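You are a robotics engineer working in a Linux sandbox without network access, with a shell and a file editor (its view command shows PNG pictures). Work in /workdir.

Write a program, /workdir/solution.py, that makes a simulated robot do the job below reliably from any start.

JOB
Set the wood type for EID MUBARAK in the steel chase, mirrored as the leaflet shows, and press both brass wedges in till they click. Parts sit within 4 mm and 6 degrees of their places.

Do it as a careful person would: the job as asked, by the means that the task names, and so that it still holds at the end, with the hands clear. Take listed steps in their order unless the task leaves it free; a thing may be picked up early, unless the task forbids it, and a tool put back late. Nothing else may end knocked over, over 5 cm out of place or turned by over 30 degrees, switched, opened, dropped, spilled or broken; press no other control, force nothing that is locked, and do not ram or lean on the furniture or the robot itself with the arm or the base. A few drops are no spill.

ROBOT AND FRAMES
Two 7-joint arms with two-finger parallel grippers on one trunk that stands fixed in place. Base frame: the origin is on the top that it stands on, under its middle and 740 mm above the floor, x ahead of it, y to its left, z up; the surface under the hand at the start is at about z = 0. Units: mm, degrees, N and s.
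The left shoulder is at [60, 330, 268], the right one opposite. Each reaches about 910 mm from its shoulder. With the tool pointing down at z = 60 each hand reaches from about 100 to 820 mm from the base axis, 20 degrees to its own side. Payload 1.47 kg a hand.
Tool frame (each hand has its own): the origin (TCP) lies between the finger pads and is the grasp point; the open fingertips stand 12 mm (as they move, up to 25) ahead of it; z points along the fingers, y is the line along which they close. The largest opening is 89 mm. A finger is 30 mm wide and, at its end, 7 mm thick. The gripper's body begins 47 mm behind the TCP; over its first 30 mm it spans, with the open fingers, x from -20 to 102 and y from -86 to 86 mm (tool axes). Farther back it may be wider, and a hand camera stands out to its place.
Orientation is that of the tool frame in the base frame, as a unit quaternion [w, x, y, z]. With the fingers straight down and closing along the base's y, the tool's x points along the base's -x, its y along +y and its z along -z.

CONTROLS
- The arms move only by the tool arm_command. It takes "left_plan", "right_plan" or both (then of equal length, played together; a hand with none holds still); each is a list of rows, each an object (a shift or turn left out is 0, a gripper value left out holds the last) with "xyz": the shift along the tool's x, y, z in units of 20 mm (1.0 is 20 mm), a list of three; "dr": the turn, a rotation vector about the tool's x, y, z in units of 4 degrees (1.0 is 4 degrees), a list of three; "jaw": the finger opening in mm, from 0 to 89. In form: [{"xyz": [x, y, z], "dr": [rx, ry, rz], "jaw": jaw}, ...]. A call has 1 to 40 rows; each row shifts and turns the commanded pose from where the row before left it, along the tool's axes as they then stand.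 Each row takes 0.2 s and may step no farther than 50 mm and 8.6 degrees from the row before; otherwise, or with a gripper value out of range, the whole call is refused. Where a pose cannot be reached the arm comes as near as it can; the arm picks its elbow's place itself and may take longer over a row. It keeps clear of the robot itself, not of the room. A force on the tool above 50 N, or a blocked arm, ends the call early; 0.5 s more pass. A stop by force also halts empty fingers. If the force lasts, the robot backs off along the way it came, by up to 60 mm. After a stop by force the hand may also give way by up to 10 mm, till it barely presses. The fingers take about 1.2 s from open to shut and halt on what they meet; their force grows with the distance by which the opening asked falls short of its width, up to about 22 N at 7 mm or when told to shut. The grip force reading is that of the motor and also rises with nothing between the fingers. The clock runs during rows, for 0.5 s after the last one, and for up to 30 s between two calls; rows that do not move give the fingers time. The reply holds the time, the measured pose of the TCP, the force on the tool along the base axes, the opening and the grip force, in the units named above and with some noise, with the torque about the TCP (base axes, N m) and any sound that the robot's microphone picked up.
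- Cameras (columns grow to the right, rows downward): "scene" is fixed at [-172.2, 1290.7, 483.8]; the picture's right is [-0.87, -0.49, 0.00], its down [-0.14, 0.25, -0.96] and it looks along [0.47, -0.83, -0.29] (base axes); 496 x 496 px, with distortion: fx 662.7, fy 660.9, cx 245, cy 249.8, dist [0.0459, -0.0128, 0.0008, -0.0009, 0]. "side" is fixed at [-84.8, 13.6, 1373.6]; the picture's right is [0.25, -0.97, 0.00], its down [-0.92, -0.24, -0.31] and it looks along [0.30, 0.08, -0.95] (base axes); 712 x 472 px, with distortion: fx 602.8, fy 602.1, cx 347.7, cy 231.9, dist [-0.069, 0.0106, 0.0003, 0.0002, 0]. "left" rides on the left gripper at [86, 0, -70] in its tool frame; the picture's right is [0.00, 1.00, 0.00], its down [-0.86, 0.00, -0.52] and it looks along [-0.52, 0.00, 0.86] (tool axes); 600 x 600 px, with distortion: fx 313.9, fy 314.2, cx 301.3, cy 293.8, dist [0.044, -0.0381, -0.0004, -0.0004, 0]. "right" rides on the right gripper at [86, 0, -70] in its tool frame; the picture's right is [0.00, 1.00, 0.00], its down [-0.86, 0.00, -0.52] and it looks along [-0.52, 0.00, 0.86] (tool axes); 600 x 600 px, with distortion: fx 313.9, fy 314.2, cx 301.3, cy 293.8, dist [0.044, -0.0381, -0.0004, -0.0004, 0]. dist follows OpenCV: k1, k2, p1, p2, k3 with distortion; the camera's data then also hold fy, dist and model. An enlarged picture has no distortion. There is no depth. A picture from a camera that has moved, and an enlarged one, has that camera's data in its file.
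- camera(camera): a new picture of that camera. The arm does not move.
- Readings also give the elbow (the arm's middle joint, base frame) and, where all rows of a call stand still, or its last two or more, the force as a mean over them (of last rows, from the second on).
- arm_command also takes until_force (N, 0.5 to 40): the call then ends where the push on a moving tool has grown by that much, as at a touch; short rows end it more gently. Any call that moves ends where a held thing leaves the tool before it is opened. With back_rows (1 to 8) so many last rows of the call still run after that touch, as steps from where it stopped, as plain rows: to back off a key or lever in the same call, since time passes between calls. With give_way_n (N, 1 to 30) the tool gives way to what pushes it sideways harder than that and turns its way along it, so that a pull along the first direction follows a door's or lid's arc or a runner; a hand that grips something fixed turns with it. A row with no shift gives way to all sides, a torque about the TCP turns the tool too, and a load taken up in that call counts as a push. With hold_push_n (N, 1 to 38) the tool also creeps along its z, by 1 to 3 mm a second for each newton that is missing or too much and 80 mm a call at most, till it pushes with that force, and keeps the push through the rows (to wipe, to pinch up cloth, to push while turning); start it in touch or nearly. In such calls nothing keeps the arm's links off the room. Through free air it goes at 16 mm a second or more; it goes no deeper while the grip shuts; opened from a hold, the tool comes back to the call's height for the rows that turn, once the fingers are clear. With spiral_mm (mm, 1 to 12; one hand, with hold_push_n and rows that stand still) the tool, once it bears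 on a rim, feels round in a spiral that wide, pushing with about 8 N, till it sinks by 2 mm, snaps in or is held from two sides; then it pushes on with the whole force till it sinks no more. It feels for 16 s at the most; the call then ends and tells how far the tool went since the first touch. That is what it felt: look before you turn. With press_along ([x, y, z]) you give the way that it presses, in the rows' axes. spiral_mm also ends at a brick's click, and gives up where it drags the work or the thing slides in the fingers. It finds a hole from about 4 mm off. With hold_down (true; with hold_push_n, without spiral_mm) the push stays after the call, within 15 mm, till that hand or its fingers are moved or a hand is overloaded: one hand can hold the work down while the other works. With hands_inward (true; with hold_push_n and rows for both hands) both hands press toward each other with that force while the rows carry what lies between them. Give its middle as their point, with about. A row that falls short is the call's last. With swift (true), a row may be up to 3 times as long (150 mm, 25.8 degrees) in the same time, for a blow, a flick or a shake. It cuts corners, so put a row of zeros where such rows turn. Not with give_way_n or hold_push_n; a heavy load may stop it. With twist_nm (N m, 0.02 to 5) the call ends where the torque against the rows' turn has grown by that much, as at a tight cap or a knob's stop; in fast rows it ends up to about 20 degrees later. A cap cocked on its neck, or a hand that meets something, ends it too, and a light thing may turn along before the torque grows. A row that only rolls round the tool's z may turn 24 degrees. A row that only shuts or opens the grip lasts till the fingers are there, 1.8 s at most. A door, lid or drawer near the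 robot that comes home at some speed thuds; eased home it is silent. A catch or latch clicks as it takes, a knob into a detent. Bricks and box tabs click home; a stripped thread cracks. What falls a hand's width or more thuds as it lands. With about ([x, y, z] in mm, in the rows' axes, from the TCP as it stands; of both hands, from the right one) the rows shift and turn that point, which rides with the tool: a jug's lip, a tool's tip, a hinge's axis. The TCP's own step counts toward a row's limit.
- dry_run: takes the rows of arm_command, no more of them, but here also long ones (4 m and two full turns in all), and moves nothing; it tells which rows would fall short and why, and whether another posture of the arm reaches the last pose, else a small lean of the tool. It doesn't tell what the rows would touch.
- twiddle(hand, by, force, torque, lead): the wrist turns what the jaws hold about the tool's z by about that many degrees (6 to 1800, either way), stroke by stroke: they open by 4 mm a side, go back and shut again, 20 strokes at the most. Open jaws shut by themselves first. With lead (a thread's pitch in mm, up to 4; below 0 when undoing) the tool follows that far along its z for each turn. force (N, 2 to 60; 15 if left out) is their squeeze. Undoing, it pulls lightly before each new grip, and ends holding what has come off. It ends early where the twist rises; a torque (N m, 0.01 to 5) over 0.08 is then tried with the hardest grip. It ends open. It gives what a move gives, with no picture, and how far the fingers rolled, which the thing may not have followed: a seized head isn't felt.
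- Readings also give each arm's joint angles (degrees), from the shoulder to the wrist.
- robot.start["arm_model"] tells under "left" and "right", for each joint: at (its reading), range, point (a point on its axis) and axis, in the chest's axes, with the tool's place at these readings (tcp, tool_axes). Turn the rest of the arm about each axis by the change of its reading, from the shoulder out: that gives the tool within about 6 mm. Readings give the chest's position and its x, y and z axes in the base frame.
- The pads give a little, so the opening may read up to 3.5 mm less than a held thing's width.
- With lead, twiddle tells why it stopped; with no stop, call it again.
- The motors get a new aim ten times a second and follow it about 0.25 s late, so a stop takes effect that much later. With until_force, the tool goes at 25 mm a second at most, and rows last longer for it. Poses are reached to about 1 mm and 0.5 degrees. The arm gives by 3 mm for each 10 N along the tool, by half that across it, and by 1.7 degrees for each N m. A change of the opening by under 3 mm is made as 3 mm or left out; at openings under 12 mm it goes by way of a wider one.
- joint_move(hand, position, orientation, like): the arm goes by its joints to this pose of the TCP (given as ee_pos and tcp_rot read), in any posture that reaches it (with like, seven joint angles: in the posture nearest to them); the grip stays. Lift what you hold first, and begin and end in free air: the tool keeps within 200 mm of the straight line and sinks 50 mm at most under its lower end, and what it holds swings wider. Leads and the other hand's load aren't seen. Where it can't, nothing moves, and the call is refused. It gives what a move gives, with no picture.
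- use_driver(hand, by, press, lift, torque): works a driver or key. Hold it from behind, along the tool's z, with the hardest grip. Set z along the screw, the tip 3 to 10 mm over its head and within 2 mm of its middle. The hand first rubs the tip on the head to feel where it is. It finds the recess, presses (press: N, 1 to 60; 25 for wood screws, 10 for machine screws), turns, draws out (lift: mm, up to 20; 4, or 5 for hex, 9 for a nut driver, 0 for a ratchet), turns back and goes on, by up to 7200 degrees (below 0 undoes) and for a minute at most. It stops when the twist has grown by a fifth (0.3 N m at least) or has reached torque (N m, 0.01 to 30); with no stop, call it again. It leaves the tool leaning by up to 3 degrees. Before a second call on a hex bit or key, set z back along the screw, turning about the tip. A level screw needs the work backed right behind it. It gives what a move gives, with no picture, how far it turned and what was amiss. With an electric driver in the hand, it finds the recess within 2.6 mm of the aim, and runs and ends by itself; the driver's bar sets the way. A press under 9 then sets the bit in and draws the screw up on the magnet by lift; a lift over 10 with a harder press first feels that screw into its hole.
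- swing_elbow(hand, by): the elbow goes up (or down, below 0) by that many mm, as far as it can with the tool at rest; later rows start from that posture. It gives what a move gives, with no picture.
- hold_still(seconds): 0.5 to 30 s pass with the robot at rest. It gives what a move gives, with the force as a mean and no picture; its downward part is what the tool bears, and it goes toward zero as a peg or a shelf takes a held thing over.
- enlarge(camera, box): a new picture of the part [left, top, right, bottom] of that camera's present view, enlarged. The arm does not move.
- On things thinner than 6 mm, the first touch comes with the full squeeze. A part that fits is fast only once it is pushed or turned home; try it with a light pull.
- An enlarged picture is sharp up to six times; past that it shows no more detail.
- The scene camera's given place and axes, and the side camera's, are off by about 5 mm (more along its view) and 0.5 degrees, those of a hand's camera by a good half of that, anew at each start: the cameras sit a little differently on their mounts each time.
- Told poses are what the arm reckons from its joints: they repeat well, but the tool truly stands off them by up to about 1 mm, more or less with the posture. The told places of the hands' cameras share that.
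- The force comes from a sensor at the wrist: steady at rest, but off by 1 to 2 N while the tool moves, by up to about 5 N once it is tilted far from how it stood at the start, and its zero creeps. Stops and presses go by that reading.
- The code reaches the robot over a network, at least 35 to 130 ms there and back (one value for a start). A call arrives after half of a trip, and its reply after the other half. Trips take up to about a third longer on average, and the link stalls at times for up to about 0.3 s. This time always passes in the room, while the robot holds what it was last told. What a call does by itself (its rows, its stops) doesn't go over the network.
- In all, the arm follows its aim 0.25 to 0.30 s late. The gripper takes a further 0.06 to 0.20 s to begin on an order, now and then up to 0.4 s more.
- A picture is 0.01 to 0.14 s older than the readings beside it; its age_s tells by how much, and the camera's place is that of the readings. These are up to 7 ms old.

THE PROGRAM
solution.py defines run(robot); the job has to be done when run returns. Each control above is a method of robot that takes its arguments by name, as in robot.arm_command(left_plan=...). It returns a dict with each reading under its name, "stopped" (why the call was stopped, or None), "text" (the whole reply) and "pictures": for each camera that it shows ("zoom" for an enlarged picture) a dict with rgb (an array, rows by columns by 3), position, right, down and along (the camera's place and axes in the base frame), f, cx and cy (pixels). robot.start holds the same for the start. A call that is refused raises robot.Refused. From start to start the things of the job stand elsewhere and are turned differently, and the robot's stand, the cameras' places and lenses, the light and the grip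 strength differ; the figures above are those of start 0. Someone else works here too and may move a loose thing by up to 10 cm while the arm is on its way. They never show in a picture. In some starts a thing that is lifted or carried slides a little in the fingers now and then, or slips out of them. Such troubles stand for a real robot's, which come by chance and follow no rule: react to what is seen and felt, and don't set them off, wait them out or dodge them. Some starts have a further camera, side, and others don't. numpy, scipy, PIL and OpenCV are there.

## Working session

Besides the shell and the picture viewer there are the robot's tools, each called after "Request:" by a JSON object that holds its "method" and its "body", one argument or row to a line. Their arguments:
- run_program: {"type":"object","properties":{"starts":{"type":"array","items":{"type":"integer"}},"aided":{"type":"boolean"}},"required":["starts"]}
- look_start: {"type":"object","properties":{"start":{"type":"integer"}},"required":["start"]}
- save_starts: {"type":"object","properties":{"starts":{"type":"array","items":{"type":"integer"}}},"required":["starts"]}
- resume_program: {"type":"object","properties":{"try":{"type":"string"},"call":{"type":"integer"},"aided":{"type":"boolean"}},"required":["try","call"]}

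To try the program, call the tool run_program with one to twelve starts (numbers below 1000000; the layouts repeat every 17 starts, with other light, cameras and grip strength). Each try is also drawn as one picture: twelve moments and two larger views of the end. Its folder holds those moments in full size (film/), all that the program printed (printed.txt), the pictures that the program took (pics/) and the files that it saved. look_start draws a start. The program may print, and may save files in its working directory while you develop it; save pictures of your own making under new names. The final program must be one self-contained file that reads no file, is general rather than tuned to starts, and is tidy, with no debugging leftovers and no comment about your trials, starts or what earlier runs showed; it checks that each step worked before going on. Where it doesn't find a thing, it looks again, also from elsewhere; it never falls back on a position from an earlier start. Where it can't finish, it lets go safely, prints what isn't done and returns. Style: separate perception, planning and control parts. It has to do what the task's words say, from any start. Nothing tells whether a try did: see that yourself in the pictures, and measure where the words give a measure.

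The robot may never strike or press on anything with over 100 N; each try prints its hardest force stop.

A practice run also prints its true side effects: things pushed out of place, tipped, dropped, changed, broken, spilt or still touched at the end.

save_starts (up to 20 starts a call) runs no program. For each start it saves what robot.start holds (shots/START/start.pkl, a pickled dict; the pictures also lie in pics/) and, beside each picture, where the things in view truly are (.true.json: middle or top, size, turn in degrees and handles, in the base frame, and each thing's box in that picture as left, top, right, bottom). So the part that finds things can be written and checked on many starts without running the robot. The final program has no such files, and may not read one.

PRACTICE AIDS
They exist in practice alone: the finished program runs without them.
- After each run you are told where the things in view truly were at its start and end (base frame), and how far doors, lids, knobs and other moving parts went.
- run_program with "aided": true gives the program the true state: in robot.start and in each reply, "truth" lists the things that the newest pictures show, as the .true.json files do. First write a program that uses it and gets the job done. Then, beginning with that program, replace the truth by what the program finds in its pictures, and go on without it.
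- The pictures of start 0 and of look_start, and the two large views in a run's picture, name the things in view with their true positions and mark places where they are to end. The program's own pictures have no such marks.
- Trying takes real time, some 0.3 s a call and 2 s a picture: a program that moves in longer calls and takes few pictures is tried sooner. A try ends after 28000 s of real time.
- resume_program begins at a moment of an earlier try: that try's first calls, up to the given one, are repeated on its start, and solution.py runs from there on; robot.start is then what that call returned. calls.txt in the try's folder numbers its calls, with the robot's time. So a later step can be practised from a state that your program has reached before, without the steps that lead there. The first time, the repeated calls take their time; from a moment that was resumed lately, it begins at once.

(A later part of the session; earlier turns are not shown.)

```bash
cd /workdir; cat src/40_job.py
```

```text
# ======================================================================================
# The job
# ======================================================================================

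SLIDE_FORCE, TOUCH_FORCE, FEELING_FORCE, EASING_FORCE, PRESS_FORCES = 5.0, 6.0, 8.0, 14.0, (27.0, 38.0)
LEAST_STIFFNESS, RELEASE_ROOM = 1.6, 8.0
ALL_ROUND = [(heading, 0) for heading in range(0, 360, 45)]
FROM_ABOVE = ((12, 0), (28, 2))


class CannotFinish(Exception):
    pass


class Job:
    def __init__(self, robot):
        self.start = robot.start
        self.hands = Hands(robot)
        self.scene = Scene()
        self.planner = Planner(robot.start, self.scene, self.hands.postures)
        self.doubted, self.in_view = [], []

    # ---- Getting about ----

    def travel(self, side, posture, pose=None, load=None):
        """Takes an arm to a posture by joint moves, or by rows where those are refused; tells whether it did."""
        hands, avoid = self.hands, []
        for _ in range(10):
            space = self.planner.space(side, hands.opening(side), load=load)
            route = space.joint_route(hands.postures[side], posture, avoid)
            if route is None:
                return False
            for via in route:
                before, last = hands.postures[side], np.array_equal(via, posture)
                aim = pose if last and pose is not None else space.arm.forward(via)[0]
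                stop = hands.joint_move(side, aim, via)
                if stop == "refused":
                    poses = space.tool_way(before, via)
                    trouble = "no way" if poses is None else hands.shortfall(side, poses)
                    if last and "no clear posture" in trouble:
                        return False
                    if trouble:
                        avoid.append(np.array([before, via]))
                        break
                    stop = hands.follow(side, [*poses[:-1], aim])
                if stop or last:
                    return not stop
                if np.abs(hands.postures[side] - via).max() > 10:
                    break
        return False

    def park(self, side):
        """Folds an arm away; where there is no way to its usual place of rest, it gets another."""
        planner = self.planner
        if not planner.is_parked(side) and not self.travel(side, planner.parking(side)):
            del planner.rests[side]
            self.travel(side, planner.parking(side))

    def reach(self, side, posture, pose):
        """Brings an empty hand to a pose, with the other arm out of its way."""
        self.park(SIDES[1 - SIDES.index(side)])
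        if np.abs(self.hands.postures[side] - posture).max() < 20:
            poses = between(self.hands.aims[side], pose)
            if self.planner.space(side, self.hands.opening(side)).hand_slack(poses).min() > 3:
                if not self.hands.follow(side, poses):
                    return True
        return self.travel(side, posture, pose)

    def reach_any(self, poses, costs):
        """Brings a hand to one of the poses; gives its side and the pose's index, or None."""
        tried = set()
        for side, posture, k in self.planner.look(poses, costs):
            if len(tried) < 8 and (side, k) not in tried:
                tried.add((side, k))
                if self.reach(side, posture, poses[k]):
                    return side, k
        return None

    def carry(self, side, part, above, put):
        """Takes a held part to the pose above its place, level where the arm can."""
        hands, width = self.hands, self.hands.opening(side)
        load = body(part.kind, inverse(hands.aims[side]) @ part.pose)
        space = self.planner.space(side, width, load=load)
        cost, poses = space.level_route(hands.postures[side], hands.aims[side], above, between(above, put))
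        if cost < 20 and not hands.shortfall(side, [*poses, put]):
            arrived = not hands.follow(side, poses)
        else:
            higher = shift(z=25) @ above
            _, postures, costs = space.stances(put, between(put, higher))
            costs = costs + self.planner.effort(side, postures)
            tries = (hands.holds(side, width) and self.travel(side, posture, higher, load)
                     for posture in postures[np.argsort(costs)[:3]])
            arrived = (not hands.follow(side, lift_of(hands.aims[side], 25)) and any(tries)
                       and not hands.follow(side, [above]))
        part.pose = hands.aims[side] @ load.pose
        return arrived

    # ---- Looking ----

    def well_seen(self, picture, steepest=50.0):
        arms, postures = self.planner.arms, self.hands.postures
        balls = [np.vstack([arms[side].column, arms[side].balls(postures[side])]) for side in SIDES]
        balls += [b for side in SIDES for b in [placed_balls(self.hands.tool(side), BODY_BALLS)]
                  if np.linalg.norm(b[:, :3] - picture.eye, axis=1).min() > 30]
        return self.scene.well_seen(picture, np.vstack([MAST_BALLS, *balls]), steepest)

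    def inspect(self, side, place, radius=85.0):
        """Takes a sharp picture round a place and brings the scene up to date with it."""
        scene, picture = self.scene, self.hands.picture(side, place, radius)
        sees_chase = scene.follow_chase(picture)
        self.in_view = scene.take_in(picture, self.well_seen(picture, 62))
        for part in self.in_view:
            if sees_chase and (part.slot or part.kind != "wedge"):
                part.slot = scene.slot_of(part)
        return picture

    def looks_at(self, place, radius, headings, slants, most, apart):
        """Inspects a place from one side after another, and yields the pictures."""
        tried = []
        while len(tried) < most:
            poses, costs = slanted_views(place, headings, slants, self.hands.mounts["left"], tried, apart)
            choice = self.reach_any(poses, costs) if poses else None
            if choice is None:
                return
            picture = self.inspect(choice[0], place, radius)
            tried.append(picture.eye)
            yield picture

    def scan(self, side, picture):
        """Looks closer at what may be unknown parts in a wide picture; gives the cells that it covers."""
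        scene, mask = self.scene, self.well_seen(picture)
        scene.follow_chase(picture, search=True)
        left, misses = mask.copy(), 0
        while misses < 2 and not scene.is_complete():
            spots = scene.unknown_spots(picture, left)
            if not spots:
                break
            count, place = len(scene.parts), spots[0][1]
            self.inspect(side, place)
            left &= np.linalg.norm((TABLE - place)[..., :2], axis=-1) > 30
            misses += len(scene.parts) <= count
        return mask

    def search(self, unseen, found, height, pictures=None):
        """Looks over the table from a height, where most is unseen, until something is found."""
        unseen, tried = unseen.copy(), []
        enough = 0.015 * unseen.sum()
        while not found() and unseen.sum() > enough and len(tried) < 12:
            poses, costs = survey_poses(unseen, height, self.hands.mounts["left"], tried)
            choice = self.reach_any(poses, costs) if poses else None
            if choice is None:
                break
            tried.append(poses[choice[1]])
            picture = self.hands.picture(choice[0])
            unseen[self.scan(choice[0], picture)] = 0
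            if pictures is not None:
                pictures.append(picture)
        return found()

    def likely_cells(self, near=None):
        """Weights for where on the table to look first: round a place, else before the leaflet."""
        shoulders = [arm.shoulder for arm in self.planner.arms.values()]
        reach = np.min([np.linalg.norm((TABLE - shoulder)[..., :2], axis=-1) for shoulder in shoulders], 0)
        cells = self.scene.open_table() & (reach > 75) & (reach < 800) & (np.linalg.norm(TABLE, axis=-1) > 80)
        if near is not None:
            return cells * (np.linalg.norm((TABLE - near)[..., :2], axis=-1) < 150) * 1.0
        x, y, _ = np.moveaxis(apply(inverse(self.scene.leaflet), TABLE), -1, 0)
        return cells * (TABLE[..., 0] > 60) * (np.abs(x) < 470) * (y > -470) * (y < 130) * 1.0

    def find_leaflet(self):
        """Finds the leaflet, raising and tilting the hands if need be; gives the hands' pictures."""
        hands, shots = self.hands, self.start["pictures"]
        fixed = [Picture(shot) for name, shot in shots.items() if name not in SIDES]
        pictures = [hands.wide_picture(side, shots[side]) for side in SIDES]
        for tilt, yaw in ((0, 0), (22, 0), (0, 35), (0, -70)):
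            for side in SIDES if tilt or yaw else ():
                place, axes = hands.aims[side][:3, 3], pose_of(axes=hands.aims[side][:3, :3])
                hands.follow(side, [flat(*place + 2 * tilt * Z, yaw) @ axes @ turn(Y, -tilt)])
                pictures.append(hands.picture(side))
            self.scene.leaflet = find_leaflet(fixed + pictures)
            if self.scene.leaflet is not None:
                return pictures
        raise CannotFinish("the leaflet was not found")

    def survey(self):
        scene = self.scene
        pictures = self.find_leaflet()
        unseen = self.likely_cells()
        for side, picture in zip(SIDES, pictures[-2:]):
            unseen[self.scan(side, picture)] = 0
        self.search(unseen, lambda: False, 370, pictures)
        if not self.find(lambda: scene.chase is not None):
            raise CannotFinish("the chase was not found")
        pose, matches = refine_leaflet(pictures, scene.leaflet)
        if matches.max() > 0.5:
            scene.leaflet = pose
        scene.boards = find_boards(pictures, scene.open_table() & ~scene.over_chase(TABLE, 4))

    def find(self, found, near=None):
        """Searches near a place first, then all over the table and from lower down."""
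        if found() or near is not None and self.search(self.likely_cells(near), found, 260):
            return True
        return any(self.search(self.likely_cells(), found, height) for height in (330, 250))

    def look_round(self, kind, near, most):
        """Looks at a place from several sides for what is lacking of a kind, however it may lie."""
        scene, pictures = self.scene, []
        for picture in self.looks_at(near * (1, 1, 0) + 15 * Z, 125, ALL_ROUND, ((40, 0), (25, 3)), most, 110):
            pictures.append(picture)
            if scene.lacks(kind) and kind != "wedge":
                scene.find_tumbled(picture, kind, near, 108)
                if scene.lacks(kind) and len(pictures) > 1:
                    scene.find_bare(pictures, kind, near)
            if not scene.lacks(kind):
                return True
        return False

    def find_parts(self, kind):
        """Finds what is lacking of a kind: where it was last seen, then from above, then place by place."""
        scene, near = self.scene, self.scene.last_seen.get(kind)
        if near is not None and self.look_round(kind, near, 6) or self.find(lambda: not scene.lacks(kind), near):
            return
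        places = TABLE[::20, ::20][self.likely_cells()[::20, ::20] > 0]
        far = np.linalg.norm(places - (scene.chase[:3, 3] if near is None else near), axis=1)
        if not any(self.look_round(kind, place, 3) for place in places[np.argsort(far)]):
            raise CannotFinish("the " + kind + " was not found")

    def study_block(self, block):
        """Looks at a bare block's sides until its glyph is seen."""
        edge = block.pose[:2, np.abs(block.pose[2, :3]).argmin()]
        headings = [(np.degrees(np.arctan2(edge[1], edge[0])) + side + askew, abs(askew) / 12)
                    for side in (0, 90, 180, 270) for askew in (0, 20, -20)]
        pictures = []
        for picture in self.looks_at(block.pose[:3, 3], 55, headings, ((42, 0), (30, 2)), 4, 120):
            pictures.append(picture)
            if block in self.scene.parts:
                self.scene.find_glyph(pictures, block)
            if block.sure or block not in self.scene.parts:
                return

    def study_wedge(self, wedge):
        """Looks along a wedge's length until it is sure which end is the tapered one."""
        length = np.degrees(np.arctan2(wedge.pose[1, 1], wedge.pose[0, 1]))
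        headings = [(length + end + askew, abs(askew) / 12) for end in (0, 180) for askew in (0, 25, -25)]
        for picture in self.looks_at(wedge.pose[:3, 3], 55, headings, ((38, 0), (28, 1)), 3, 70):
            if wedge in self.scene.parts and not wedge.sure:
                self.scene.find_taper(picture, wedge)
            if wedge.sure or wedge not in self.scene.parts:
                return

    def check(self, slots):
        """Looks at the blocks in these slots from above; tells whether they all sit. Those that are in
        none of several views are given up."""
        unseen = [part for part in map(self.scene.in_slot, slots) if part and part.kind != "wedge"]
        middle = np.mean([part.pose[:3, 3] for part in unseen], 0)
        for _ in self.looks_at(middle, 125, ALL_ROUND, FROM_ABOVE, 4, 70):
            unseen = [part for part in unseen if part in self.scene.parts and part not in self.in_view]
            if not unseen and all(map(self.scene.in_slot, slots)):
                return True
        for part in unseen:
            self.scene.forget(part)
        return False

    # ---- Moving a part ----

    def pick(self, part, step):
        """Looks at a part from above it, grips and lifts it. Gives None when it holds it, else what was amiss."""
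        hands, side, grasp = self.hands, step.side, step.grasp
        expected = part.pose
        if not self.reach(side, step.posture, approach_of(expected @ grasp.pose)[-1]):
            return "unreachable"
        self.inspect(side, expected[:3, 3])
        if part not in self.scene.parts or distance(part.pose, expected) > 9 or angle_between(part.pose, expected) > 9:
            return "elsewhere"
        pick = part.pose @ grasp.pose
        way_in = np.array([*approach_of(pick)[-2::-1], pick])
        if self.planner.space(side, grasp.opening, part).hand_slack(way_in).min() < -0.8:
            return "elsewhere"
        if hands.shortfall(side, [*way_in, *lift_of(pick)]):
            return "unreachable"
        if abs(hands.opening(side) - grasp.opening) > 2:
            hands.set_jaw(side, grasp.opening)
        amiss = "missed"
        if not hands.follow(side, way_in, until_force=TOUCH_FORCE) or distance(hands.tool(side), pick) < 2.5:
            hands.set_jaw(side, grasp.width - 10)
            if hands.holds(side, grasp.width):
                height = max(LIFT + CHASE_FLOOR - lowest(part.kind, part.pose), 20)
                gently = TOUCH_FORCE if self.scene.over_chase(pick[:3, 3], 10) else None
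                hands.follow(side, lift_of(hands.aims[side], height), until_force=gently)
                if hands.tool(side)[2, 3] > pick[2, 3] + 5 or not hands.holds(side, grasp.width):
                    part.pose, part.held, part.slot = hands.aims[side] @ inverse(grasp.pose), True, None
                    return None
                amiss = "fast"
            elif hands.opening(side) < grasp.width - 8:
                self.scene.forget(part)
            hands.set_jaw(side, grasp.opening)
        hands.follow(side, approach_of(hands.aims[side]))
        return amiss

    def put(self, part, step):
        """Takes a held part to the step's goal and lowers it there; tells whether it stands there."""
        hands, scene, side = self.hands, self.scene, step.side
        in_hand, goal_in_chase = inverse(step.grasp.pose), inverse(scene.chase) @ step.goal

        def entry():
            return (entry_of(part.kind, scene.chase @ goal_in_chase) if step.final else step.goal) @ inverse(in_hand)

        for _ in range(4):
            if not hands.holds(side, step.grasp.width) or not self.carry(side, part, shift(z=LIFT) @ entry(), entry()):
                return False
            picture = hands.picture(side)
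            tool = hands.tool(side)
            part.pose = tool @ in_hand
            is_new_wedge = step.final and part.kind == "wedge" and part not in self.doubted
            if is_new_wedge and hangs_upside_down(picture, part.pose, tool):
                part.sure = False
                self.doubted.append(part)
                return False
            if scene.follow_held(picture, part, tool):
                in_hand = inverse(tool) @ part.pose
            part.pose = hands.aims[side] @ in_hand
            if step.final and not scene.follow_chase(picture, search=True) and not self.find_chase_holding(side, part):
                return False
            above = shift(z=LIFT) @ entry()
            if distance(above, hands.aims[side]) < 10 and angle_between(above, hands.aims[side]) < 12:
                stands = self.lower(part, step, entry())
                if stands or not step.final or not hands.holds(side, step.grasp.width):
                    return stands
        return False

    def lower(self, part, step, entry):
        """Lowers a held part by feel and slides a block toward its neighbour.
        Tells whether it got down; if not, it is raised again."""
        hands, side = self.hands, step.side
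        in_hand = inverse(hands.aims[side]) @ part.pose
        near, bottom = shift(z=LIFT - 8) @ entry, shift(z=1.0 if step.final else -1.0) @ entry
        hands.follow(side, [near, *between(near, bottom, 3)], until_force=TOUCH_FORCE)
        if step.final:
            self.work_in(step, entry[2, 3], 3.0 if part.kind == "wedge" else 1.0)
        short = hands.tool(side)[2, 3] - entry[2, 3]
        if not step.final and short > 4:
            self.scene.bumps.append(step.goal[:3, 3])
        is_down = short < (5.5 if step.final else 11) and hands.holds(side, step.grasp.width)
        if not is_down:
            hands.follow(side, lift_of(hands.aims[side], max(LIFT - short, 1)))
        is_set = is_down and step.final and part.kind != "wedge"
        part.pose = (self.slide_home(side, entry) if is_set else hands.aims[side]) @ in_hand
        return is_down

    def slide_home(self, side, entry):
        """Slides a held block toward its neighbour, just clear of the floor.
        Gives the pose that the hand would have with the block on the floor."""
        hands, ahead = self.hands, self.scene.chase[:3, 0]
        if hands.is_pushing(side):
            hands.follow(side, [shift(z=1) @ hands.tool(side)])
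        start = shift(z=max(entry[2, 3] + 1 - hands.aims[side][2, 3], 0)) @ hands.aims[side]
        way = SIDE_GAP + 1 - (start - entry)[:3, 3] @ ahead
        hands.follow(side, between(start, shift(*way * ahead) @ start, 1), until_force=SLIDE_FORCE)
        return shift(z=entry[2, 3] - hands.aims[side][2, 3]) @ hands.aims[side]

    def work_in(self, step, home, proud):
        """Works a held part down that has met the slot's rim or a neighbour: straight on, else feeling
        round. The hand is to end so much proud of its home height."""
        hands, side = self.hands, step.side

        def is_short(least, most):
            return least < hands.tool(side)[2, 3] - home < most and hands.holds(side, step.grasp.width)

        for _ in range(2):
            if is_short(proud + 2, CHASE_TOP - CHASE_FLOOR + 2):
                bottom = shift(z=home + proud - hands.tool(side)[2, 3]) @ hands.aims[side]
                hands.follow(side, between(hands.aims[side], bottom, 0.7), until_force=EASING_FORCE)
            if is_short(6, 26):
                hands.feel_round(side, FEELING_FORCE, 3.5)

    def find_chase_holding(self, side, part):
        """Looks for the chase from higher up, with a part in the hand."""
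        hands = self.hands
        in_hand = inverse(hands.aims[side]) @ part.pose
        for _ in range(2):
            higher = lift_of(hands.aims[side], 90)
            if not self.planner.space(side).can_follow(hands.postures[side], higher) or hands.follow(side, higher):
                return False
            part.pose = hands.aims[side] @ in_hand
            if self.scene.follow_chase(hands.picture(side), search=True):
                return True
        return False

    def put_aside(self, part, step):
        """Brings a held part over a free spot, if it can, and lowers it as it hangs."""
        hands, side = self.hands, step.side
        in_hand, up = inverse(hands.aims[side]) @ part.pose, upper_axis(part.pose)
        for spot in self.planner.spots(part):
            put = shift(*spot[:2], np.abs(up) @ HALF[part.kind]) @ level(part.pose, up) @ inverse(in_hand)
            if not hands.holds(side, step.grasp.width):
                return
            is_free = self.planner.space(side, step.grasp.opening).hand_slack(put[None])[0] > 0
            if is_free and self.carry(side, part, shift(z=LIFT) @ put, put):
                break
        self.set_down(side, part)

    def set_down(self, side, part):
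        """Lowers a held part straight down until it touches."""
        start = self.hands.aims[side]
        bottom = shift(z=-1.5 - lowest(part.kind, part.pose)) @ start
        self.hands.follow(side, between(start, bottom, 5), until_force=TOUCH_FORCE)
        part.pose = self.hands.aims[side] @ inverse(start) @ part.pose

    def release(self, side, part):
        hands = self.hands
        part.held, part.felt = False, True
        hands.set_jaw(side, max(hands.opening(side), 20) + RELEASE_ROOM)
        way_up = lift_of(hands.aims[side], CLEAR_HEIGHT)
        is_free = self.planner.space(side, hands.opening(side)).hand_slack(way_up[-1:])[0] > 0
        hands.follow(side, way_up if is_free else lift_of(hands.aims[side]))

    def take_step(self, part, step):
        """Carries out a step and looks at where the part is then. Gives what was amiss, or None."""
        amiss = self.pick(part, step)
        if amiss:
            return amiss
        if not self.put(part, step):
            amiss = "unreachable"
            self.put_aside(part, step)
        if not self.hands.holds(step.side, step.grasp.width):
            amiss = "lost"
            self.scene.forget(part)
        self.release(step.side, part)
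        self.inspect(step.side, part.pose[:3, 3] * (1, 1, 0) + 15 * Z, 110)
        return amiss

    # ---- Filling the chase ----

    def fill(self, slot):
        """Brings a part of the slot's kind into it, or takes a set part out that is in its way.
        It looks again before it does that, and where there is no step; then it plans tightly."""
        scene, failed, looked_again = self.scene, [], False
        for _ in range(24):
            if scene.lacks(slot.kind):
                self.find_parts(slot.kind)
            if scene.in_slot(slot):
                return
            goal = scene.chase @ slot.pose
            part = min(scene.loose(slot.kind), key=lambda loose: distance(loose.pose, goal))
            if not part.sure and not scene.sits(part, slot):
                (self.study_block if part.is_bare else self.study_wedge)(part)
                if part not in scene.parts:
                    continue
            if scene.sits(part, slot):
                part.slot = slot
                return
            self.planner.tight = looked_again
            moved, step = self.planner.next_move(part, goal, [key for key in failed if failed.count(key) > 1])
            was_set = moved.slot is not None
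            if (step is None or was_set) and not looked_again:
                failed, looked_again, part.felt, moved.felt = [], True, False, False
                for pose in (goal, moved.pose):
                    next(self.looks_at(pose[:3, 3], 85, ALL_ROUND, FROM_ABOVE, 1, 0), None)
                continue
            if step is None or moved.locked:
                break
            amiss = self.take_step(moved, step)
            self.planner.tight = False
            if amiss not in (None, "lost"):
                failed += [step.key] * (2 if amiss == "unreachable" else 1)
                moved.felt &= amiss != "missed"
            elif was_set:
                return
            else:
                failed, looked_again = [], False
        raise CannotFinish("the " + slot.kind + " could not be set")

    def press(self, wedge):
        """Presses a wedge home with the shut fingertips, harder if need be. Tells whether it has clicked,
        now or as it was put in."""
        hands = self.hands
        for force in PRESS_FORCES:
            for side, posture, touch in self.planner.pressing(wedge)[:6]:
                above, near = shift(z=CLEAR_HEIGHT) @ touch, shift(z=5) @ touch
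                hands.set_jaw(side, 0)
                if not self.reach(side, posture, above):
                    continue
                if not hands.follow(side, between(above, near), until_force=TOUCH_FORCE):
                    pressed = shift(z=-4 - force / LEAST_STIFFNESS) @ touch
                    hands.follow(side, between(near, pressed, 1), until_force=force)
                hands.follow(side, [above], jaw=47)
                if hands.has_clicked:
                    return True
                self.inspect(side, wedge.pose[:3, 3], 110)
                break
            if wedge.slot is None:
                break
        return False

    def is_fast(self, wedge):
        """Tries with a light pull whether a wedge that did not click is fast. If not, it is taken out."""
        step = self.planner.clearing(wedge, ())
        if step is not None and self.take_step(wedge, step) == "fast":
            return True
        wedge.sure = False
        return False

    def set_line(self, line):
        """Sets a line's blocks in their order, checks them, and locks them with a wedge."""
        scene, slots = self.scene, [slot for slot in SLOTS if slot.line is line]
        for _ in range(3 * len(slots)):
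            empty = [slot for slot in slots if scene.in_slot(slot) is None]
            if not empty:
                wedge = scene.in_slot(slots[-1])
                if self.press(wedge) or wedge.slot and self.is_fast(wedge):
                    wedge.pose, wedge.slot, wedge.locked = scene.chase @ slots[-1].pose, slots[-1], True
                    return
            elif empty[0].kind != "wedge" or self.check(slots[:-1]):
                self.hands.has_clicked = False
                self.fill(empty[0])
        raise CannotFinish("a line could not be locked")

    def run(self):
        self.survey()
        for line in LINES:
            self.set_line(line)
        if not self.check(SLOTS):
            raise CannotFinish("not all blocks were seen in their places at the end")

    def let_go(self):
        """Sets down what a hand still holds, and takes the hands up and clear."""
        hands = self.hands
        for part in [part for part in self.scene.parts if part.held]:
            side = min(SIDES, key=lambda side: distance(hands.aims[side], part.pose))
            self.set_down(side, part)
            self.release(side, part)
        for side in SIDES:
            if hands.aims[side][2, 3] < 140:
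                hands.follow(side, lift_of(hands.aims[side], 150 - hands.aims[side][2, 3]), until_force=20)

    def report(self):
        missing = ", ".join(slot.kind for slot in SLOTS if self.scene.in_slot(slot) is None) or "nothing"
        locked = sum(part.locked for part in self.scene.parts)
        return "not in its place: %s; wedges pressed home: %d of %d" % (missing, locked, len(LINES))


def run(robot):
    job = Job(robot)
    try:
        job.run()
        print("Done: the type is set and both wedges are pressed home.")
    except (CannotFinish, robot.Refused) as reason:
        print("Not finished: %s (%s)." % (reason, job.report()))
    finally:
        job.let_go()
```

```bash
cd /workdir; cat src/00_head.py | head -120; grep -n "def merit" -A8 src/10_perception.py; grep -n "def share" -A5 src/10_perception.py; cat dev/common.py | head -50; ls runs | tr '\n' ' ' | cut -c1-3000
```

```text
"""Sets the mirrored wood type for EID MUBARAK in the chase and locks both lines with the wedges.

The file has five parts: the shapes of the things, perception, planning, control and the job.
Units are mm, degrees, N and s. A pose is a 4 x 4 matrix, in the base frame unless said otherwise.
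"""
import copy
import heapq
import itertools
from collections import namedtuple

import cv2
import numpy as np
from scipy.spatial import ConvexHull, Delaunay
from scipy.spatial.transform import Rotation

# ======================================================================================
# Geometry, and the shapes of the things
# ======================================================================================

X, Y, Z = np.eye(3)
Box = namedtuple("Box", "pose half")


def unit(v):
    return v / np.maximum(np.linalg.norm(v, axis=-1, keepdims=True), 1e-9)


def dot(a, b):
    return np.sum(a * b, -1)


def swing(axis, a, b):
    """The angle about an axis that takes a to b."""
    return np.degrees(np.arctan2(dot(axis, np.cross(a, b)), dot(a, b) - dot(a, axis) * dot(b, axis)))


def pose_of(place=(0, 0, 0), axes=np.eye(3)):
    pose = np.eye(4)
    pose[:3, :3], pose[:3, 3] = axes, place
    return pose


def shift(x=0.0, y=0.0, z=0.0):
    return pose_of((x, y, z))


def turn(axis, angle):
    return pose_of(axes=Rotation.from_rotvec(np.multiply(axis, angle), degrees=True).as_matrix())


def flat(x, y, z, yaw):
    return shift(x, y, z) @ turn(Z, yaw)


def inverse(pose):
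    return pose_of(-pose[:3, :3].T @ pose[:3, 3], pose[:3, :3].T)


def apply(pose, points):
    return np.asarray(points) @ pose[:3, :3].T + pose[:3, 3]


def turn_vector(axes):
    return Rotation.from_matrix(axes[..., :3, :3]).as_rotvec(degrees=True)


def distance(a, b):
    return float(np.linalg.norm(a[:3, 3] - b[:3, 3]))


def angle_between(a, b):
    return float(np.linalg.norm(turn_vector(a[:3, :3].T @ b[:3, :3])))


def yaw_of(pose):
    return float(np.degrees(np.arctan2(pose[1, 0], pose[0, 0])))


def grid(*axes):
    return np.stack(np.meshgrid(*axes, indexing="ij"), -1).astype(float)


def corners(box):
    return apply(box.pose, grid(*[(-1, 1)] * 3).reshape(-1, 3) * box.half)


def box_distance(box, points):
    """Distance of points from a box; below zero inside it."""
    over = np.abs((points - box.pose[:3, 3]) @ box.pose[:3, :3]) - box.half
    return np.linalg.norm(np.maximum(over, 0), axis=-1) + np.minimum(over.max(-1), 0)


def rectangle(half_x, half_y, y=0.0):
    return [(half_x, y - half_y), (half_x, y + half_y), (-half_x, y + half_y), (-half_x, y - half_y)]


def arc(x, radius, start, end):
    return [(x + radius * np.cos(a), radius * np.sin(a)) for a in np.radians(np.linspace(start, end, 21))]


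def mirror_x(half):
    return half + [(-x, y) for x, y in half[::-1] if x]


def mirror_y(half):
    return half + [(x, -y) for x, y in half[::-1] if y]


# The raised faces of the type as they are to be seen from above: an outline, then its holes.
GLYPHS = {
    "crescent": [arc(-1.8, 14.6, -129, 129) + arc(-8.1, 11.6, 104, -104)[1:-1]],
    "star": [mirror_x([(0, 13.9), (4.2, 4.2), (14.7, 3.1), (6.8, -3.8), (9.1, -14.1), (0, -8.7)])],
    "E": [[(-9.5, 15), (9.5, 15), (9.5, -15), (-9.5, -15), (-9.5, -9.8), (4.3, -9.8), (4.3, -2), (-5.3, -2),
           (-5.3, 3.2), (4.3, 3.2), (4.3, 9.8), (-9.5, 9.8)]],
    "I": [rectangle(2.6, 15)],
    "D": [mirror_y([(11.5, 15), (-1.3, 15), (-5.3, 13.8), (-8.8, 10.2), (-10.9, 5.3), (-11.5, 0)]),
          mirror_y([(6.3, 9.8), (-0.3, 9.8), (-2.3, 9.3), (-4.4, 7.2), (-5.7, 4), (-6.3, 0)])],
    "M": [mirror_x([(0, -1.3), (10.9, 15), (16, 15), (16, -15), (10.8, -15), (10.8, 5), (0, -10.9)])],
    "U": [mirror_x([(0, -9.8), (3.2, -9), (5, -7.7), (6.5, -5.7), (7.1, -3.2), (7.1, 15), (12.3, 15),
                    (12.3, -3.9), (11.4, -8.1), (8.5, -12), (4.7, -14.2), (0, -15)])],
315:def merit(found):
316-    return found.hits - 1.5 * (found.seen - found.hits) - 2 * found.error * found.seen
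310:def share(found):
311-    """The part of a fitted shape's edges in view that the pictures bear out."""
312-    return found.hits / max(found.seen, 25)
313-
314-
315-def merit(found):
import sys,pickle,glob,json,time; sys.path[:0]=['/workdir','/workdir/dev']
import mk
open('/tmp/sol.py','w').write(mk.source()); sys.path.insert(0,'/tmp')
from sol import *
import sol
from lib_dev import load,truth,wr
np.set_printoptions(suppress=True,precision=2,linewidth=200)
def kind_of(n):
    w=n.split()
    return 'wedge' if 'wedge' in n else 'chase' if 'chase' in n else 'board' if 'board' in n else 'leaflet' if 'leaflet' in n else w[1].upper() if w[0]=='letter' else w[0]
def tpose(t):
    k=kind_of(t['name']); c=t['centre']
    if k in('chase','board'): return flat(c[0],c[1],0,t['yaw']+90*(k=='board' and t['size'][0]<t['size'][1]))
    if k=='wedge': return flat(c[0],c[1],t['foot_top_z'][0]+7.5,t['yaw'])@turn(Y,-90) if t['tilt']>45 else flat(c[0],c[1],t['foot_top_z'][0]+10.5,t['yaw'])
    return flat(c[0],c[1],sum(t['foot_top_z'])/2,t['yaw'])
def draw(pic,items,k=1):
    im=cv2.resize(pic.rgb.astype(np.uint8),None,fx=k,fy=k,interpolation=cv2.INTER_CUBIC)
    for shape,pose,col in items:
        p,_,_=shape.edges(apply(inverse(pose),pic.eye)); p=apply(pose,p); p=p[pic.sees(p)]
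        for u in (pic.project(p)+.5)*k-.5: cv2.circle(im,(int(u[0]*16),int(u[1]*16)),16,col,-1,cv2.LINE_AA,4)
    return im
def tile(ims,n,sz,labels=None):
    out=[]
    for i,im in enumerate(ims):
        k=sz/max(im.shape[:2]); im=cv2.resize(im,None,fx=k,fy=k,interpolation=cv2.INTER_AREA if k<1 else cv2.INTER_CUBIC)
        c=np.zeros((sz,sz,3),np.uint8); c[:im.shape[0],:im.shape[1]]=im[:sz,:sz]
        if labels: cv2.putText(c,str(labels[i]),(3,14),0,0.45,(0,255,255),1)
        out.append(c)
    while len(out)%n: out.append(out[0]*0)
    return np.vstack([np.hstack(out[i:i+n]) for i in range(0,len(out),n)])
def pk(f): return pickle.load(open(f,'rb'))
def show(p): return f'{p[:3,3]} yaw {yaw_of(p):.1f} z {p[:3,2]}'
002_start3 003_start3 004_start3 005_start3 006_start3 007_start3 008_start3 009_start0 009_start5 010_start0 010_start5 011_start0 011_start5 012_start0 012_start2 012_start3 012_start5 013_start1 013_start10 013_start12 013_start4 013_start6 013_start7 013_start8 013_start9 014_start1 015_start11 015_start13 015_start14 015_start15 015_start16 015_start4 015_start6 015_start8 016_start14 017_start14 018_start14 019_start14 020_start17 020_start18 020_start19 020_start20 020_start22 020_start24 020_start26 020_start27 020_start29 020_start31 021_start22 022_start24 023_start12 023_start24 023_start26 023_start3 024_start32 024_start33 024_start34 024_start35 024_start36 024_start37 024_start38 024_start39 024_start40 024_start41 024_start42 024_start43 025_start43 026_start43 027_start44 027_start45 027_start46 027_start47 027_start48 027_start49 027_start50 027_start51 027_start52 027_start53 027_start54 027_start55 028_start50 029_start52 029_start56 029_start57 029_start58 029_start59 029_start60 029_start61 029_start62 029_start63 029_start64 029_start65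 029_start66 030_start65 030_start67 030_start68 030_start69 030_start70 030_start71 030_start72 030_start73 030_start74 030_start75 030_start76 030_start77 031_start78 031_start79 031_start80 031_start81 031_start82 031_start83 031_start84 031_start85 031_start86 031_start87 031_start88 031_start89 032_start104 032_start80 032_start83 032_start90 032_start91 032_start92 032_start93 032_start94 032_start95 032_start96 032_start98 032_start99 033_start100 033_start101 033_start102 033_start103 033_start105 033_start106 033_start107 033_start108 033_start109 033_start110 033_start91 033_start97 034_start111 034_start112 034_start113 034_start114 034_start115 034_start116 034_start117 034_start118 034_start119 034_start120 034_start121 034_start122 
```

```bash
cd /workdir; cat src/10_perception.py
```

```text
# ======================================================================================
# Perception
# ======================================================================================

def brightness(rgb):
    return np.log(rgb.sum(-1) + 30)


def yellowness(rgb):
    return (rgb[..., 1] - rgb[..., 2]) / (rgb[..., 1] + rgb[..., 2] + 12)


def brassiness(rgb):
    """High on brass, also where it shines white."""
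    return yellowness(rgb) + 0.006 * np.maximum(rgb[..., :2].min(-1) - 215, 0)


def warmth(rgb):
    """High on wood, nil on steel and felt."""
    return (rgb[..., 0] - rgb[..., 2]) / (rgb[..., 0] + rgb[..., 2] + 12)


def redness(rgb):
    return (rgb[..., 0] - rgb[..., 1]) / (rgb[..., 0] + rgb[..., 1] + 12)


def woodiness(rgb):
    return np.log(np.maximum(rgb[..., 0] + rgb[..., 1] - 1.3 * rgb[..., 2], 0) + 25)


class Picture:
    """A picture with its camera. The blockers are boxes that hide what lies behind them."""

    def __init__(self, data, pose=None, blockers=()):
        self.rgb = data["rgb"].astype(np.float32)
        self.pose = self.told_pose(data) if pose is None else pose
        self.focal = np.array([data["f"], data.get("fy", data["f"])])
        self.centre = np.array([data["cx"], data["cy"]])
        self.dist = data.get("dist", np.zeros(5))
        self.size = np.array(self.rgb.shape[1::-1])
        self.blockers = list(blockers)

    @staticmethod
    def told_pose(data):
        axes = np.column_stack([data["right"], data["down"], data["along"]])
        return pose_of(data["position"], Rotation.from_matrix(axes).as_matrix())

    @property
    def eye(self):
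        return self.pose[:3, 3]

    def project(self, points):
        local = (points - self.eye) @ self.pose[:3, :3]
        depth = np.maximum(local[..., 2], 1e-3)
        x, y = local[..., 0] / depth, local[..., 1] / depth
        k1, k2, p1, p2, _ = self.dist
        r2 = np.minimum(x * x + y * y, 2.0)
        k = 1 + r2 * (k1 + k2 * r2)
        bent = np.stack([x * k + 2 * p1 * x * y + p2 * r2, y * k + 2 * p2 * x * y + p1 * r2], -1)
        return np.clip(bent * self.focal + self.centre, -1e4, 1e4)

    def sees(self, points, blockers=()):
        pixels = self.project(points)
        seen = ((pixels > 1) & (pixels < self.size - 2)).all(-1)
        for box in self.blockers + list(blockers):
            seen[seen] = ~hides(box, self.eye, points[seen])
        return seen

    def colours(self, points, blur=0.0):
        """The colours seen at a two-dimensional array of points."""
        pixels = self.project(points).astype(np.float32)
        rgb = cv2.GaussianBlur(self.rgb, (0, 0), blur) if blur > 0.4 else self.rgb
        return cv2.remap(rgb, pixels, None, cv2.INTER_LINEAR, borderMode=cv2.BORDER_REPLICATE)

    def pixel_size(self, point):
        return max(abs((point - self.eye) @ self.pose[:3, 2]), 30) / self.focal[0]


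def hides(box, eye, points):
    """Whether the box lies between the eye and each of the points."""
    start = (eye - box.pose[:3, 3]) @ box.pose[:3, :3]
    way = (points - eye) @ box.pose[:3, :3] + 1e-9
    a, b = (-box.half - start) / way, (box.half - start) / way
    return np.maximum(np.minimum(a, b).max(-1), 0) < np.minimum(np.maximum(a, b).min(-1), 1)


# ---- Fitting the edges of a shape to pictures ----

def along_outline(outline, spacing, solid_inside=True):
    """Points and tangents round a polygon, running so that the solid is on their left."""
    a = np.array(outline, float)
    b = np.roll(a, -1, 0)
    if ((a[:, 0] * b[:, 1] - a[:, 1] * b[:, 0]).sum() > 0) != solid_inside:
        a, b = b, a
    return along_edges(np.pad(a, ((0, 0), (0, 1))), np.pad(b, ((0, 0), (0, 1))), spacing)


def along_edges(starts, ends, spacing):
    counts = np.maximum(np.round(np.linalg.norm(ends - starts, axis=1) / spacing), 1).astype(int)
    points = [a + np.outer((np.arange(n) + 0.75) / (n + 0.5), b - a) for a, b, n in zip(starts, ends, counts)]
    return np.vstack(points), np.repeat(unit(ends - starts), counts, 0)


class Walls:
    """Upright walls between two colours. Each has an outline, whether the solid lies inside that, the
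    profile (outward, z) of its side, and 1 if the colour's measure rises away from the solid, else -1."""

    def __init__(self, measure, step, spacing, walls):
        self.measure, self.step = measure, step
        rims, tangents, signs = [], [], []
        for outline, solid_inside, profile, sign in walls:
            points, tangent = along_outline(outline, spacing, solid_inside)
            profile = list(profile) + [profile[0]] * (3 - len(profile))
            rims.append(np.stack([points + out * np.cross(tangent, Z) + z * Z for out, z in profile], 1))
            tangents.append(tangent)
            signs.append(np.full(len(points), sign))
        self.rims, self.tangents, self.signs = map(np.concatenate, (rims, tangents, signs))

    def edges(self, eye):
        """Of each wall, the rim that bounds the solid as seen from the eye."""
        rays = unit(self.rims - eye)
        outward = np.cross(rays[:, 0], self.tangents)
        outermost = np.einsum("nki,ni->nk", rays, outward).argmax(1)
        return self.rims[np.arange(len(rays)), outermost], self.tangents, self.signs


def wood_of(kind):
    return Box(shift(z=-RELIEF / 2), HALF[kind] - RELIEF / 2 * Z)


class Glyph(Walls):
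    """A block's raised glyph, as far as it is seen against the block's own wood and not edge-on."""

    def __init__(self, kind):
        top = HALF[kind][2]
        super().__init__(woodiness, 0.3, 1.5, [(outline, k == 0, [(0, top), (0, top - RELIEF)], 1)
                                               for k, outline in enumerate(GLYPHS[kind])])
        self.wood = wood_of(kind)

    def edges(self, eye):
        points, tangents, signs = super().edges(eye)
        beside = points + 0.8 * unit(np.cross(points - eye, tangents))
        backed = hides(self.wood, eye, 2 * beside - eye) & (unit(eye - points)[:, 2] > 0.17)
        return points[backed], tangents[backed], signs[backed]


class Facets:
    """The outline of a convex body and, without a measure, also the sharp creases between its faces.
    With a measure, that of the body's colour is higher than that of its surroundings."""

    def __init__(self, measure, step, spacing, vertices):
        self.measure, self.step, self.spacing = measure, step, spacing
        self.planes = np.unique(ConvexHull(vertices).equations.round(4), axis=0)
        on = np.abs(vertices @ self.planes[:, :3].T + self.planes[:, 3]) < 0.01
        pairs = [[a, b] for a, b in itertools.combinations(range(len(vertices)), 2) if np.sum(on[a] & on[b]) == 2]
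        self.ends = vertices[pairs]
        self.faces = np.array([np.flatnonzero(on[a] & on[b]) for a, b in pairs])
        self.sharp = dot(*np.swapaxes(self.planes[self.faces, :3], 0, 1)) < 0.8

    def edges(self, eye):
        facing = ((self.planes[:, :3] @ eye + self.planes[:, 3]) / np.linalg.norm(eye))[self.faces]
        creases = (facing > 0.06).all(1) & self.sharp & (self.measure is None)
        starts, ends = np.swapaxes(self.ends[((facing > 0).sum(1) == 1) | creases], 0, 1)
        across = np.cross(unit(starts - eye), unit(ends - starts))
        points, tangents = along_edges(starts, ends, self.spacing / np.linalg.norm(across, axis=1).clip(0.05))
        return points, tangents, -np.sign(dot(np.cross(points - eye, tangents), points))


class Block(Facets):
    """The edges of a block's wood and the rim of its glyph. Any change of colour counts, so it also
    serves where the ink shines."""

    def __init__(self, kind):
        super().__init__(None, 0.06, 1.5, corners(wood_of(kind)))
        rims = [along_outline(outline, 1.5) for outline in GLYPHS[kind]]
        self.rim, self.tangents = map(np.concatenate, zip(*rims))
        self.rim += HALF[kind] * Z

    def edges(self, eye):
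        points, tangents, _ = super().edges(eye)
        if unit(eye - self.rim[0])[2] > 0.25:
            points, tangents = np.vstack([points, self.rim]), np.vstack([tangents, self.tangents])
        return points, tangents, np.ones(len(points))


class Strokes:
    """Straight edges, with the solid on their left. Without a measure, any change of colour counts."""

    def __init__(self, measure, step, spacing, starts, ends):
        self.measure, self.step = measure, step
        self.points, self.tangents = along_edges(np.array(starts, float), np.array(ends, float), spacing)

    def edges(self, eye):
        return self.points, self.tangents, np.ones(len(self.points))


def face_rim(kind):
    """The edges of the wooden face that a block's glyph stands on."""
    rim = np.array([(x, y, HALF[kind][2] - RELIEF) for x, y in rectangle(*HALF[kind][:2])])
    return Strokes(None, 0.05, 1.5, rim, np.roll(rim, -1, 0))


def finger_rims():
    """What a hand's camera sees of the edges of its wide open fingers, in the tool frame."""
    starts = np.array([(-14.3, 44.4, 6.1), (11.7, 44.4, 10.6), (15.2, 50.5, 10.1), (15.7, 51.4, -2.9)])
    ends = np.array([(-14.3, 44.4, -23.9), (-10.3, 44.4, 10.6), (15.2, 47, 10.1), (15.7, 51.4, 7.1)])
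    return Strokes(brightness, 0.3, 1.0, np.vstack([starts, ends * (1, -1, 1)]), np.vstack([ends, starts * (1, -1, 1)]))


SHAPES = {kind: Glyph(kind) for kind in GLYPHS}
SHAPES["wedge"] = Facets(None, 0.05, 1.0, WEDGE_CORNERS)
SECOND_SHAPES = {kind: Block(kind) for kind in GLYPHS}
SECOND_SHAPES["wedge"] = Facets(brassiness, 0.2, 1.0, WEDGE_CORNERS)
BARE_SHAPES = {kind: Facets(None, 0.06, 1.5, corners(wood_of(kind))) for kind in GLYPHS}
SHAPES["board"] = Walls(warmth, 0.1, 8, [(rectangle(*BOARD_HALF[:2]), True, [(0, 8)], 1)])
SHAPES["chase"] = Walls(warmth, 0.1, 3.5, [
    (rectangle(*CHASE_HALF[:2]), True, [(0, CHASE_TOP), (0, 0)], 1),
    (rectangle(*CHASE_BED), True, [(0, CHASE_TOP)], -1),
    *[(rectangle(line.half_length, SLOT_HALF_WIDTH, line.y), False,
       [(-CHAMFER, CHASE_TOP), (0, CHASE_TOP - CHAMFER), (0, CHASE_FLOOR)], -1) for line in LINES]])

Fit = namedtuple("Fit", "pose hits seen error weakest firmness")
Edges = namedtuple("Edges", "points normals offsets weights glare")
# How far a guess may be off along and about x, y and z.
LEVEL = (30, 30, 0.4, 0.1, 0.1, 30)
NEAR_LEVEL = (30, 30, 1.0, 0.3, 0.3, 30)
LEANING = (30, 30, 1.0, 15, 15, 30)
FREE = (30, 30, 8, 15, 15, 30)
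IN_SLOT = (1.5, 1.0, 1.5, 0.5, 0.7, 0.7)
GLARE_SPREAD = 0.3


def edges_in_view(picture, shape, pose, blockers):
    points, tangents, signs = shape.edges(apply(inverse(pose), picture.eye))
    points, tangents = apply(pose, points), tangents @ pose[:3, :3].T
    seen = picture.sees(points, blockers)
    return points[seen], tangents[seen], unit(np.cross(points - picture.eye, tangents))[seen], signs[seen]


def contrast_of(shape, signs, before, after):
    """How well colours on the two sides of edge points suit the shape; 1 or more is well."""
    if shape.measure:
        return signs[:, None] * (shape.measure(after) - shape.measure(before)) / shape.step
    return np.linalg.norm(np.log((after + 10) / (before + 10)), axis=-1) / 2 / shape.step


def slide(picture, shape, pose, reach, blockers):
    """The pose, shifted level to where the picture shows most of the shape's edges."""
    points, _, normals, signs = edges_in_view(picture, shape, pose, blockers)
    if not len(points):
        return pose
    offsets = grid(*[np.linspace(-reach, reach, 21)] * 2, [0]).reshape(-1, 3)
    before, after = (picture.colours((points + side * normals)[:, None] + offsets) for side in (-0.7, 0.7))
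    scores = np.tanh(contrast_of(shape, signs, before, after).clip(0) / 2).mean(0)
    return shift(*offsets[np.argmax(scores - 0.004 * np.linalg.norm(offsets, axis=1))]) @ pose


def find_edges(picture, shape, pose, reach, blockers):
    """For the shape's edge points in view: how far across them the picture shows such an edge, how
    clearly, and how far a pixel's glare from its brighter side would shift it."""
    points, tangents, normals, signs = edges_in_view(picture, shape, pose, blockers)
    if not len(points):
        return Edges(points, normals, *np.zeros((3, 0)))
    pixel = picture.pixel_size(pose[:3, 3])
    step = max(reach / 8, 0.55 * pixel)
    count = int(np.ceil(reach / step)) + 4
    across = points[:, None] + normals[:, None] * (np.arange(-count, count + 1) * step)[:, None]
    rgb = sum(picture.colours(across + tangents[:, None] * side) for side in (-0.4, 0, 0.4)) / 3
    before, after = (rgb[:, :-6] + rgb[:, 1:-5]) / 2, (rgb[:, 5:-1] + rgb[:, 6:]) / 2
    contrast = contrast_of(shape, signs, before, after)
    slope = np.linalg.norm(rgb[:, 4:-2] - rgb[:, 2:-4] + (rgb[:, 5:-1] - rgb[:, 1:-5]) / 2, axis=-1)
    response = slope * np.clip(contrast, 0, 1)
    places = np.arange(3 - count, count - 2) * step
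    best = (response * np.exp(-0.5 * (places / max(reach, 2 * step)) ** 2))[:, 1:-1].argmax(1) + 1
    rows = np.arange(len(best))
    a, b, c = (response[rows, best + k] for k in (-1, 0, 1))
    offsets = places[best] + step * np.clip((a - c) / np.minimum(2 * (a - 2 * b + c), -1e-6), -1, 1)
    glare = pixel * np.tanh(2 * (brightness(before) - brightness(after))[rows, best])
    return Edges(points, normals, offsets, np.clip(2 * contrast[rows, best] - 0.5, 0, 1), glare)


def fit(pictures, shape, guess, spread, reach=3.0, blockers=(), axes=np.eye(3)):
    """Moves the shape from the guess onto its edges in the pictures. The spread tells how far the
    guess may be off along and about the axes."""
    pose, stiffness = guess, np.r_[spread, GLARE_SPREAD] ** -2.0
    finest = max(0.6, 1.5 * min(picture.pixel_size(guess[:3, 3]) for picture in pictures))
    for span in [reach] * 2 + list(np.geomspace(max(reach, finest), finest, 5)[1:]) + [finest]:
        found = [find_edges(picture, shape, pose, span, blockers) for picture in pictures]
        points, normals, offsets, weights, glare = map(np.concatenate, zip(*found))
        if weights.sum() < 8:
            return Fit(guess, 0.0, len(weights), finest, 0.0, 0.0)
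        rows = np.column_stack([normals @ axes, np.radians(np.cross(points - pose[:3, 3], normals) @ axes), glare])
        so_far = np.r_[(pose[:3, 3] - guess[:3, 3]) @ axes, turn_vector(pose @ inverse(guess)) @ axes, 0]
        change = np.zeros(7)
        for _ in range(3):
            trust = weights / (1 + ((offsets - rows @ change) / (0.35 * span)) ** 2) ** 2 / (0.6 * span) ** 2
            change = np.linalg.solve((rows.T * trust) @ rows + np.diag(stiffness),
                                     (rows.T * trust) @ offsets - so_far * stiffness)
        pose = pose_of(pose[:3, 3] + axes @ change[:3], turn(axes @ change[3:6], 1)[:3, :3] @ pose[:3, :3])
    left = np.abs(offsets - rows @ change)
    hits = weights * np.exp(-(left / (0.75 * finest)) ** 4)
    grip = (normals[:, :2].T * hits) @ normals[:, :2]
    borne_out = np.linalg.solve(normals[:, :2].T @ normals[:, :2] + np.eye(2), grip + np.eye(2))
    return Fit(pose, float(hits.sum()), len(hits), float(np.mean(np.minimum(left + finest * (1 - weights), finest))),
               float(np.linalg.eigvals(borne_out).real.min()), float(np.linalg.eigvalsh(grip)[0]))


def share(found):
    """The part of a fitted shape's edges in view that the pictures bear out."""
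    return found.hits / max(found.seen, 25)


def merit(found):
    return found.hits - 1.5 * (found.seen - found.hits) - 2 * found.error * found.seen
```

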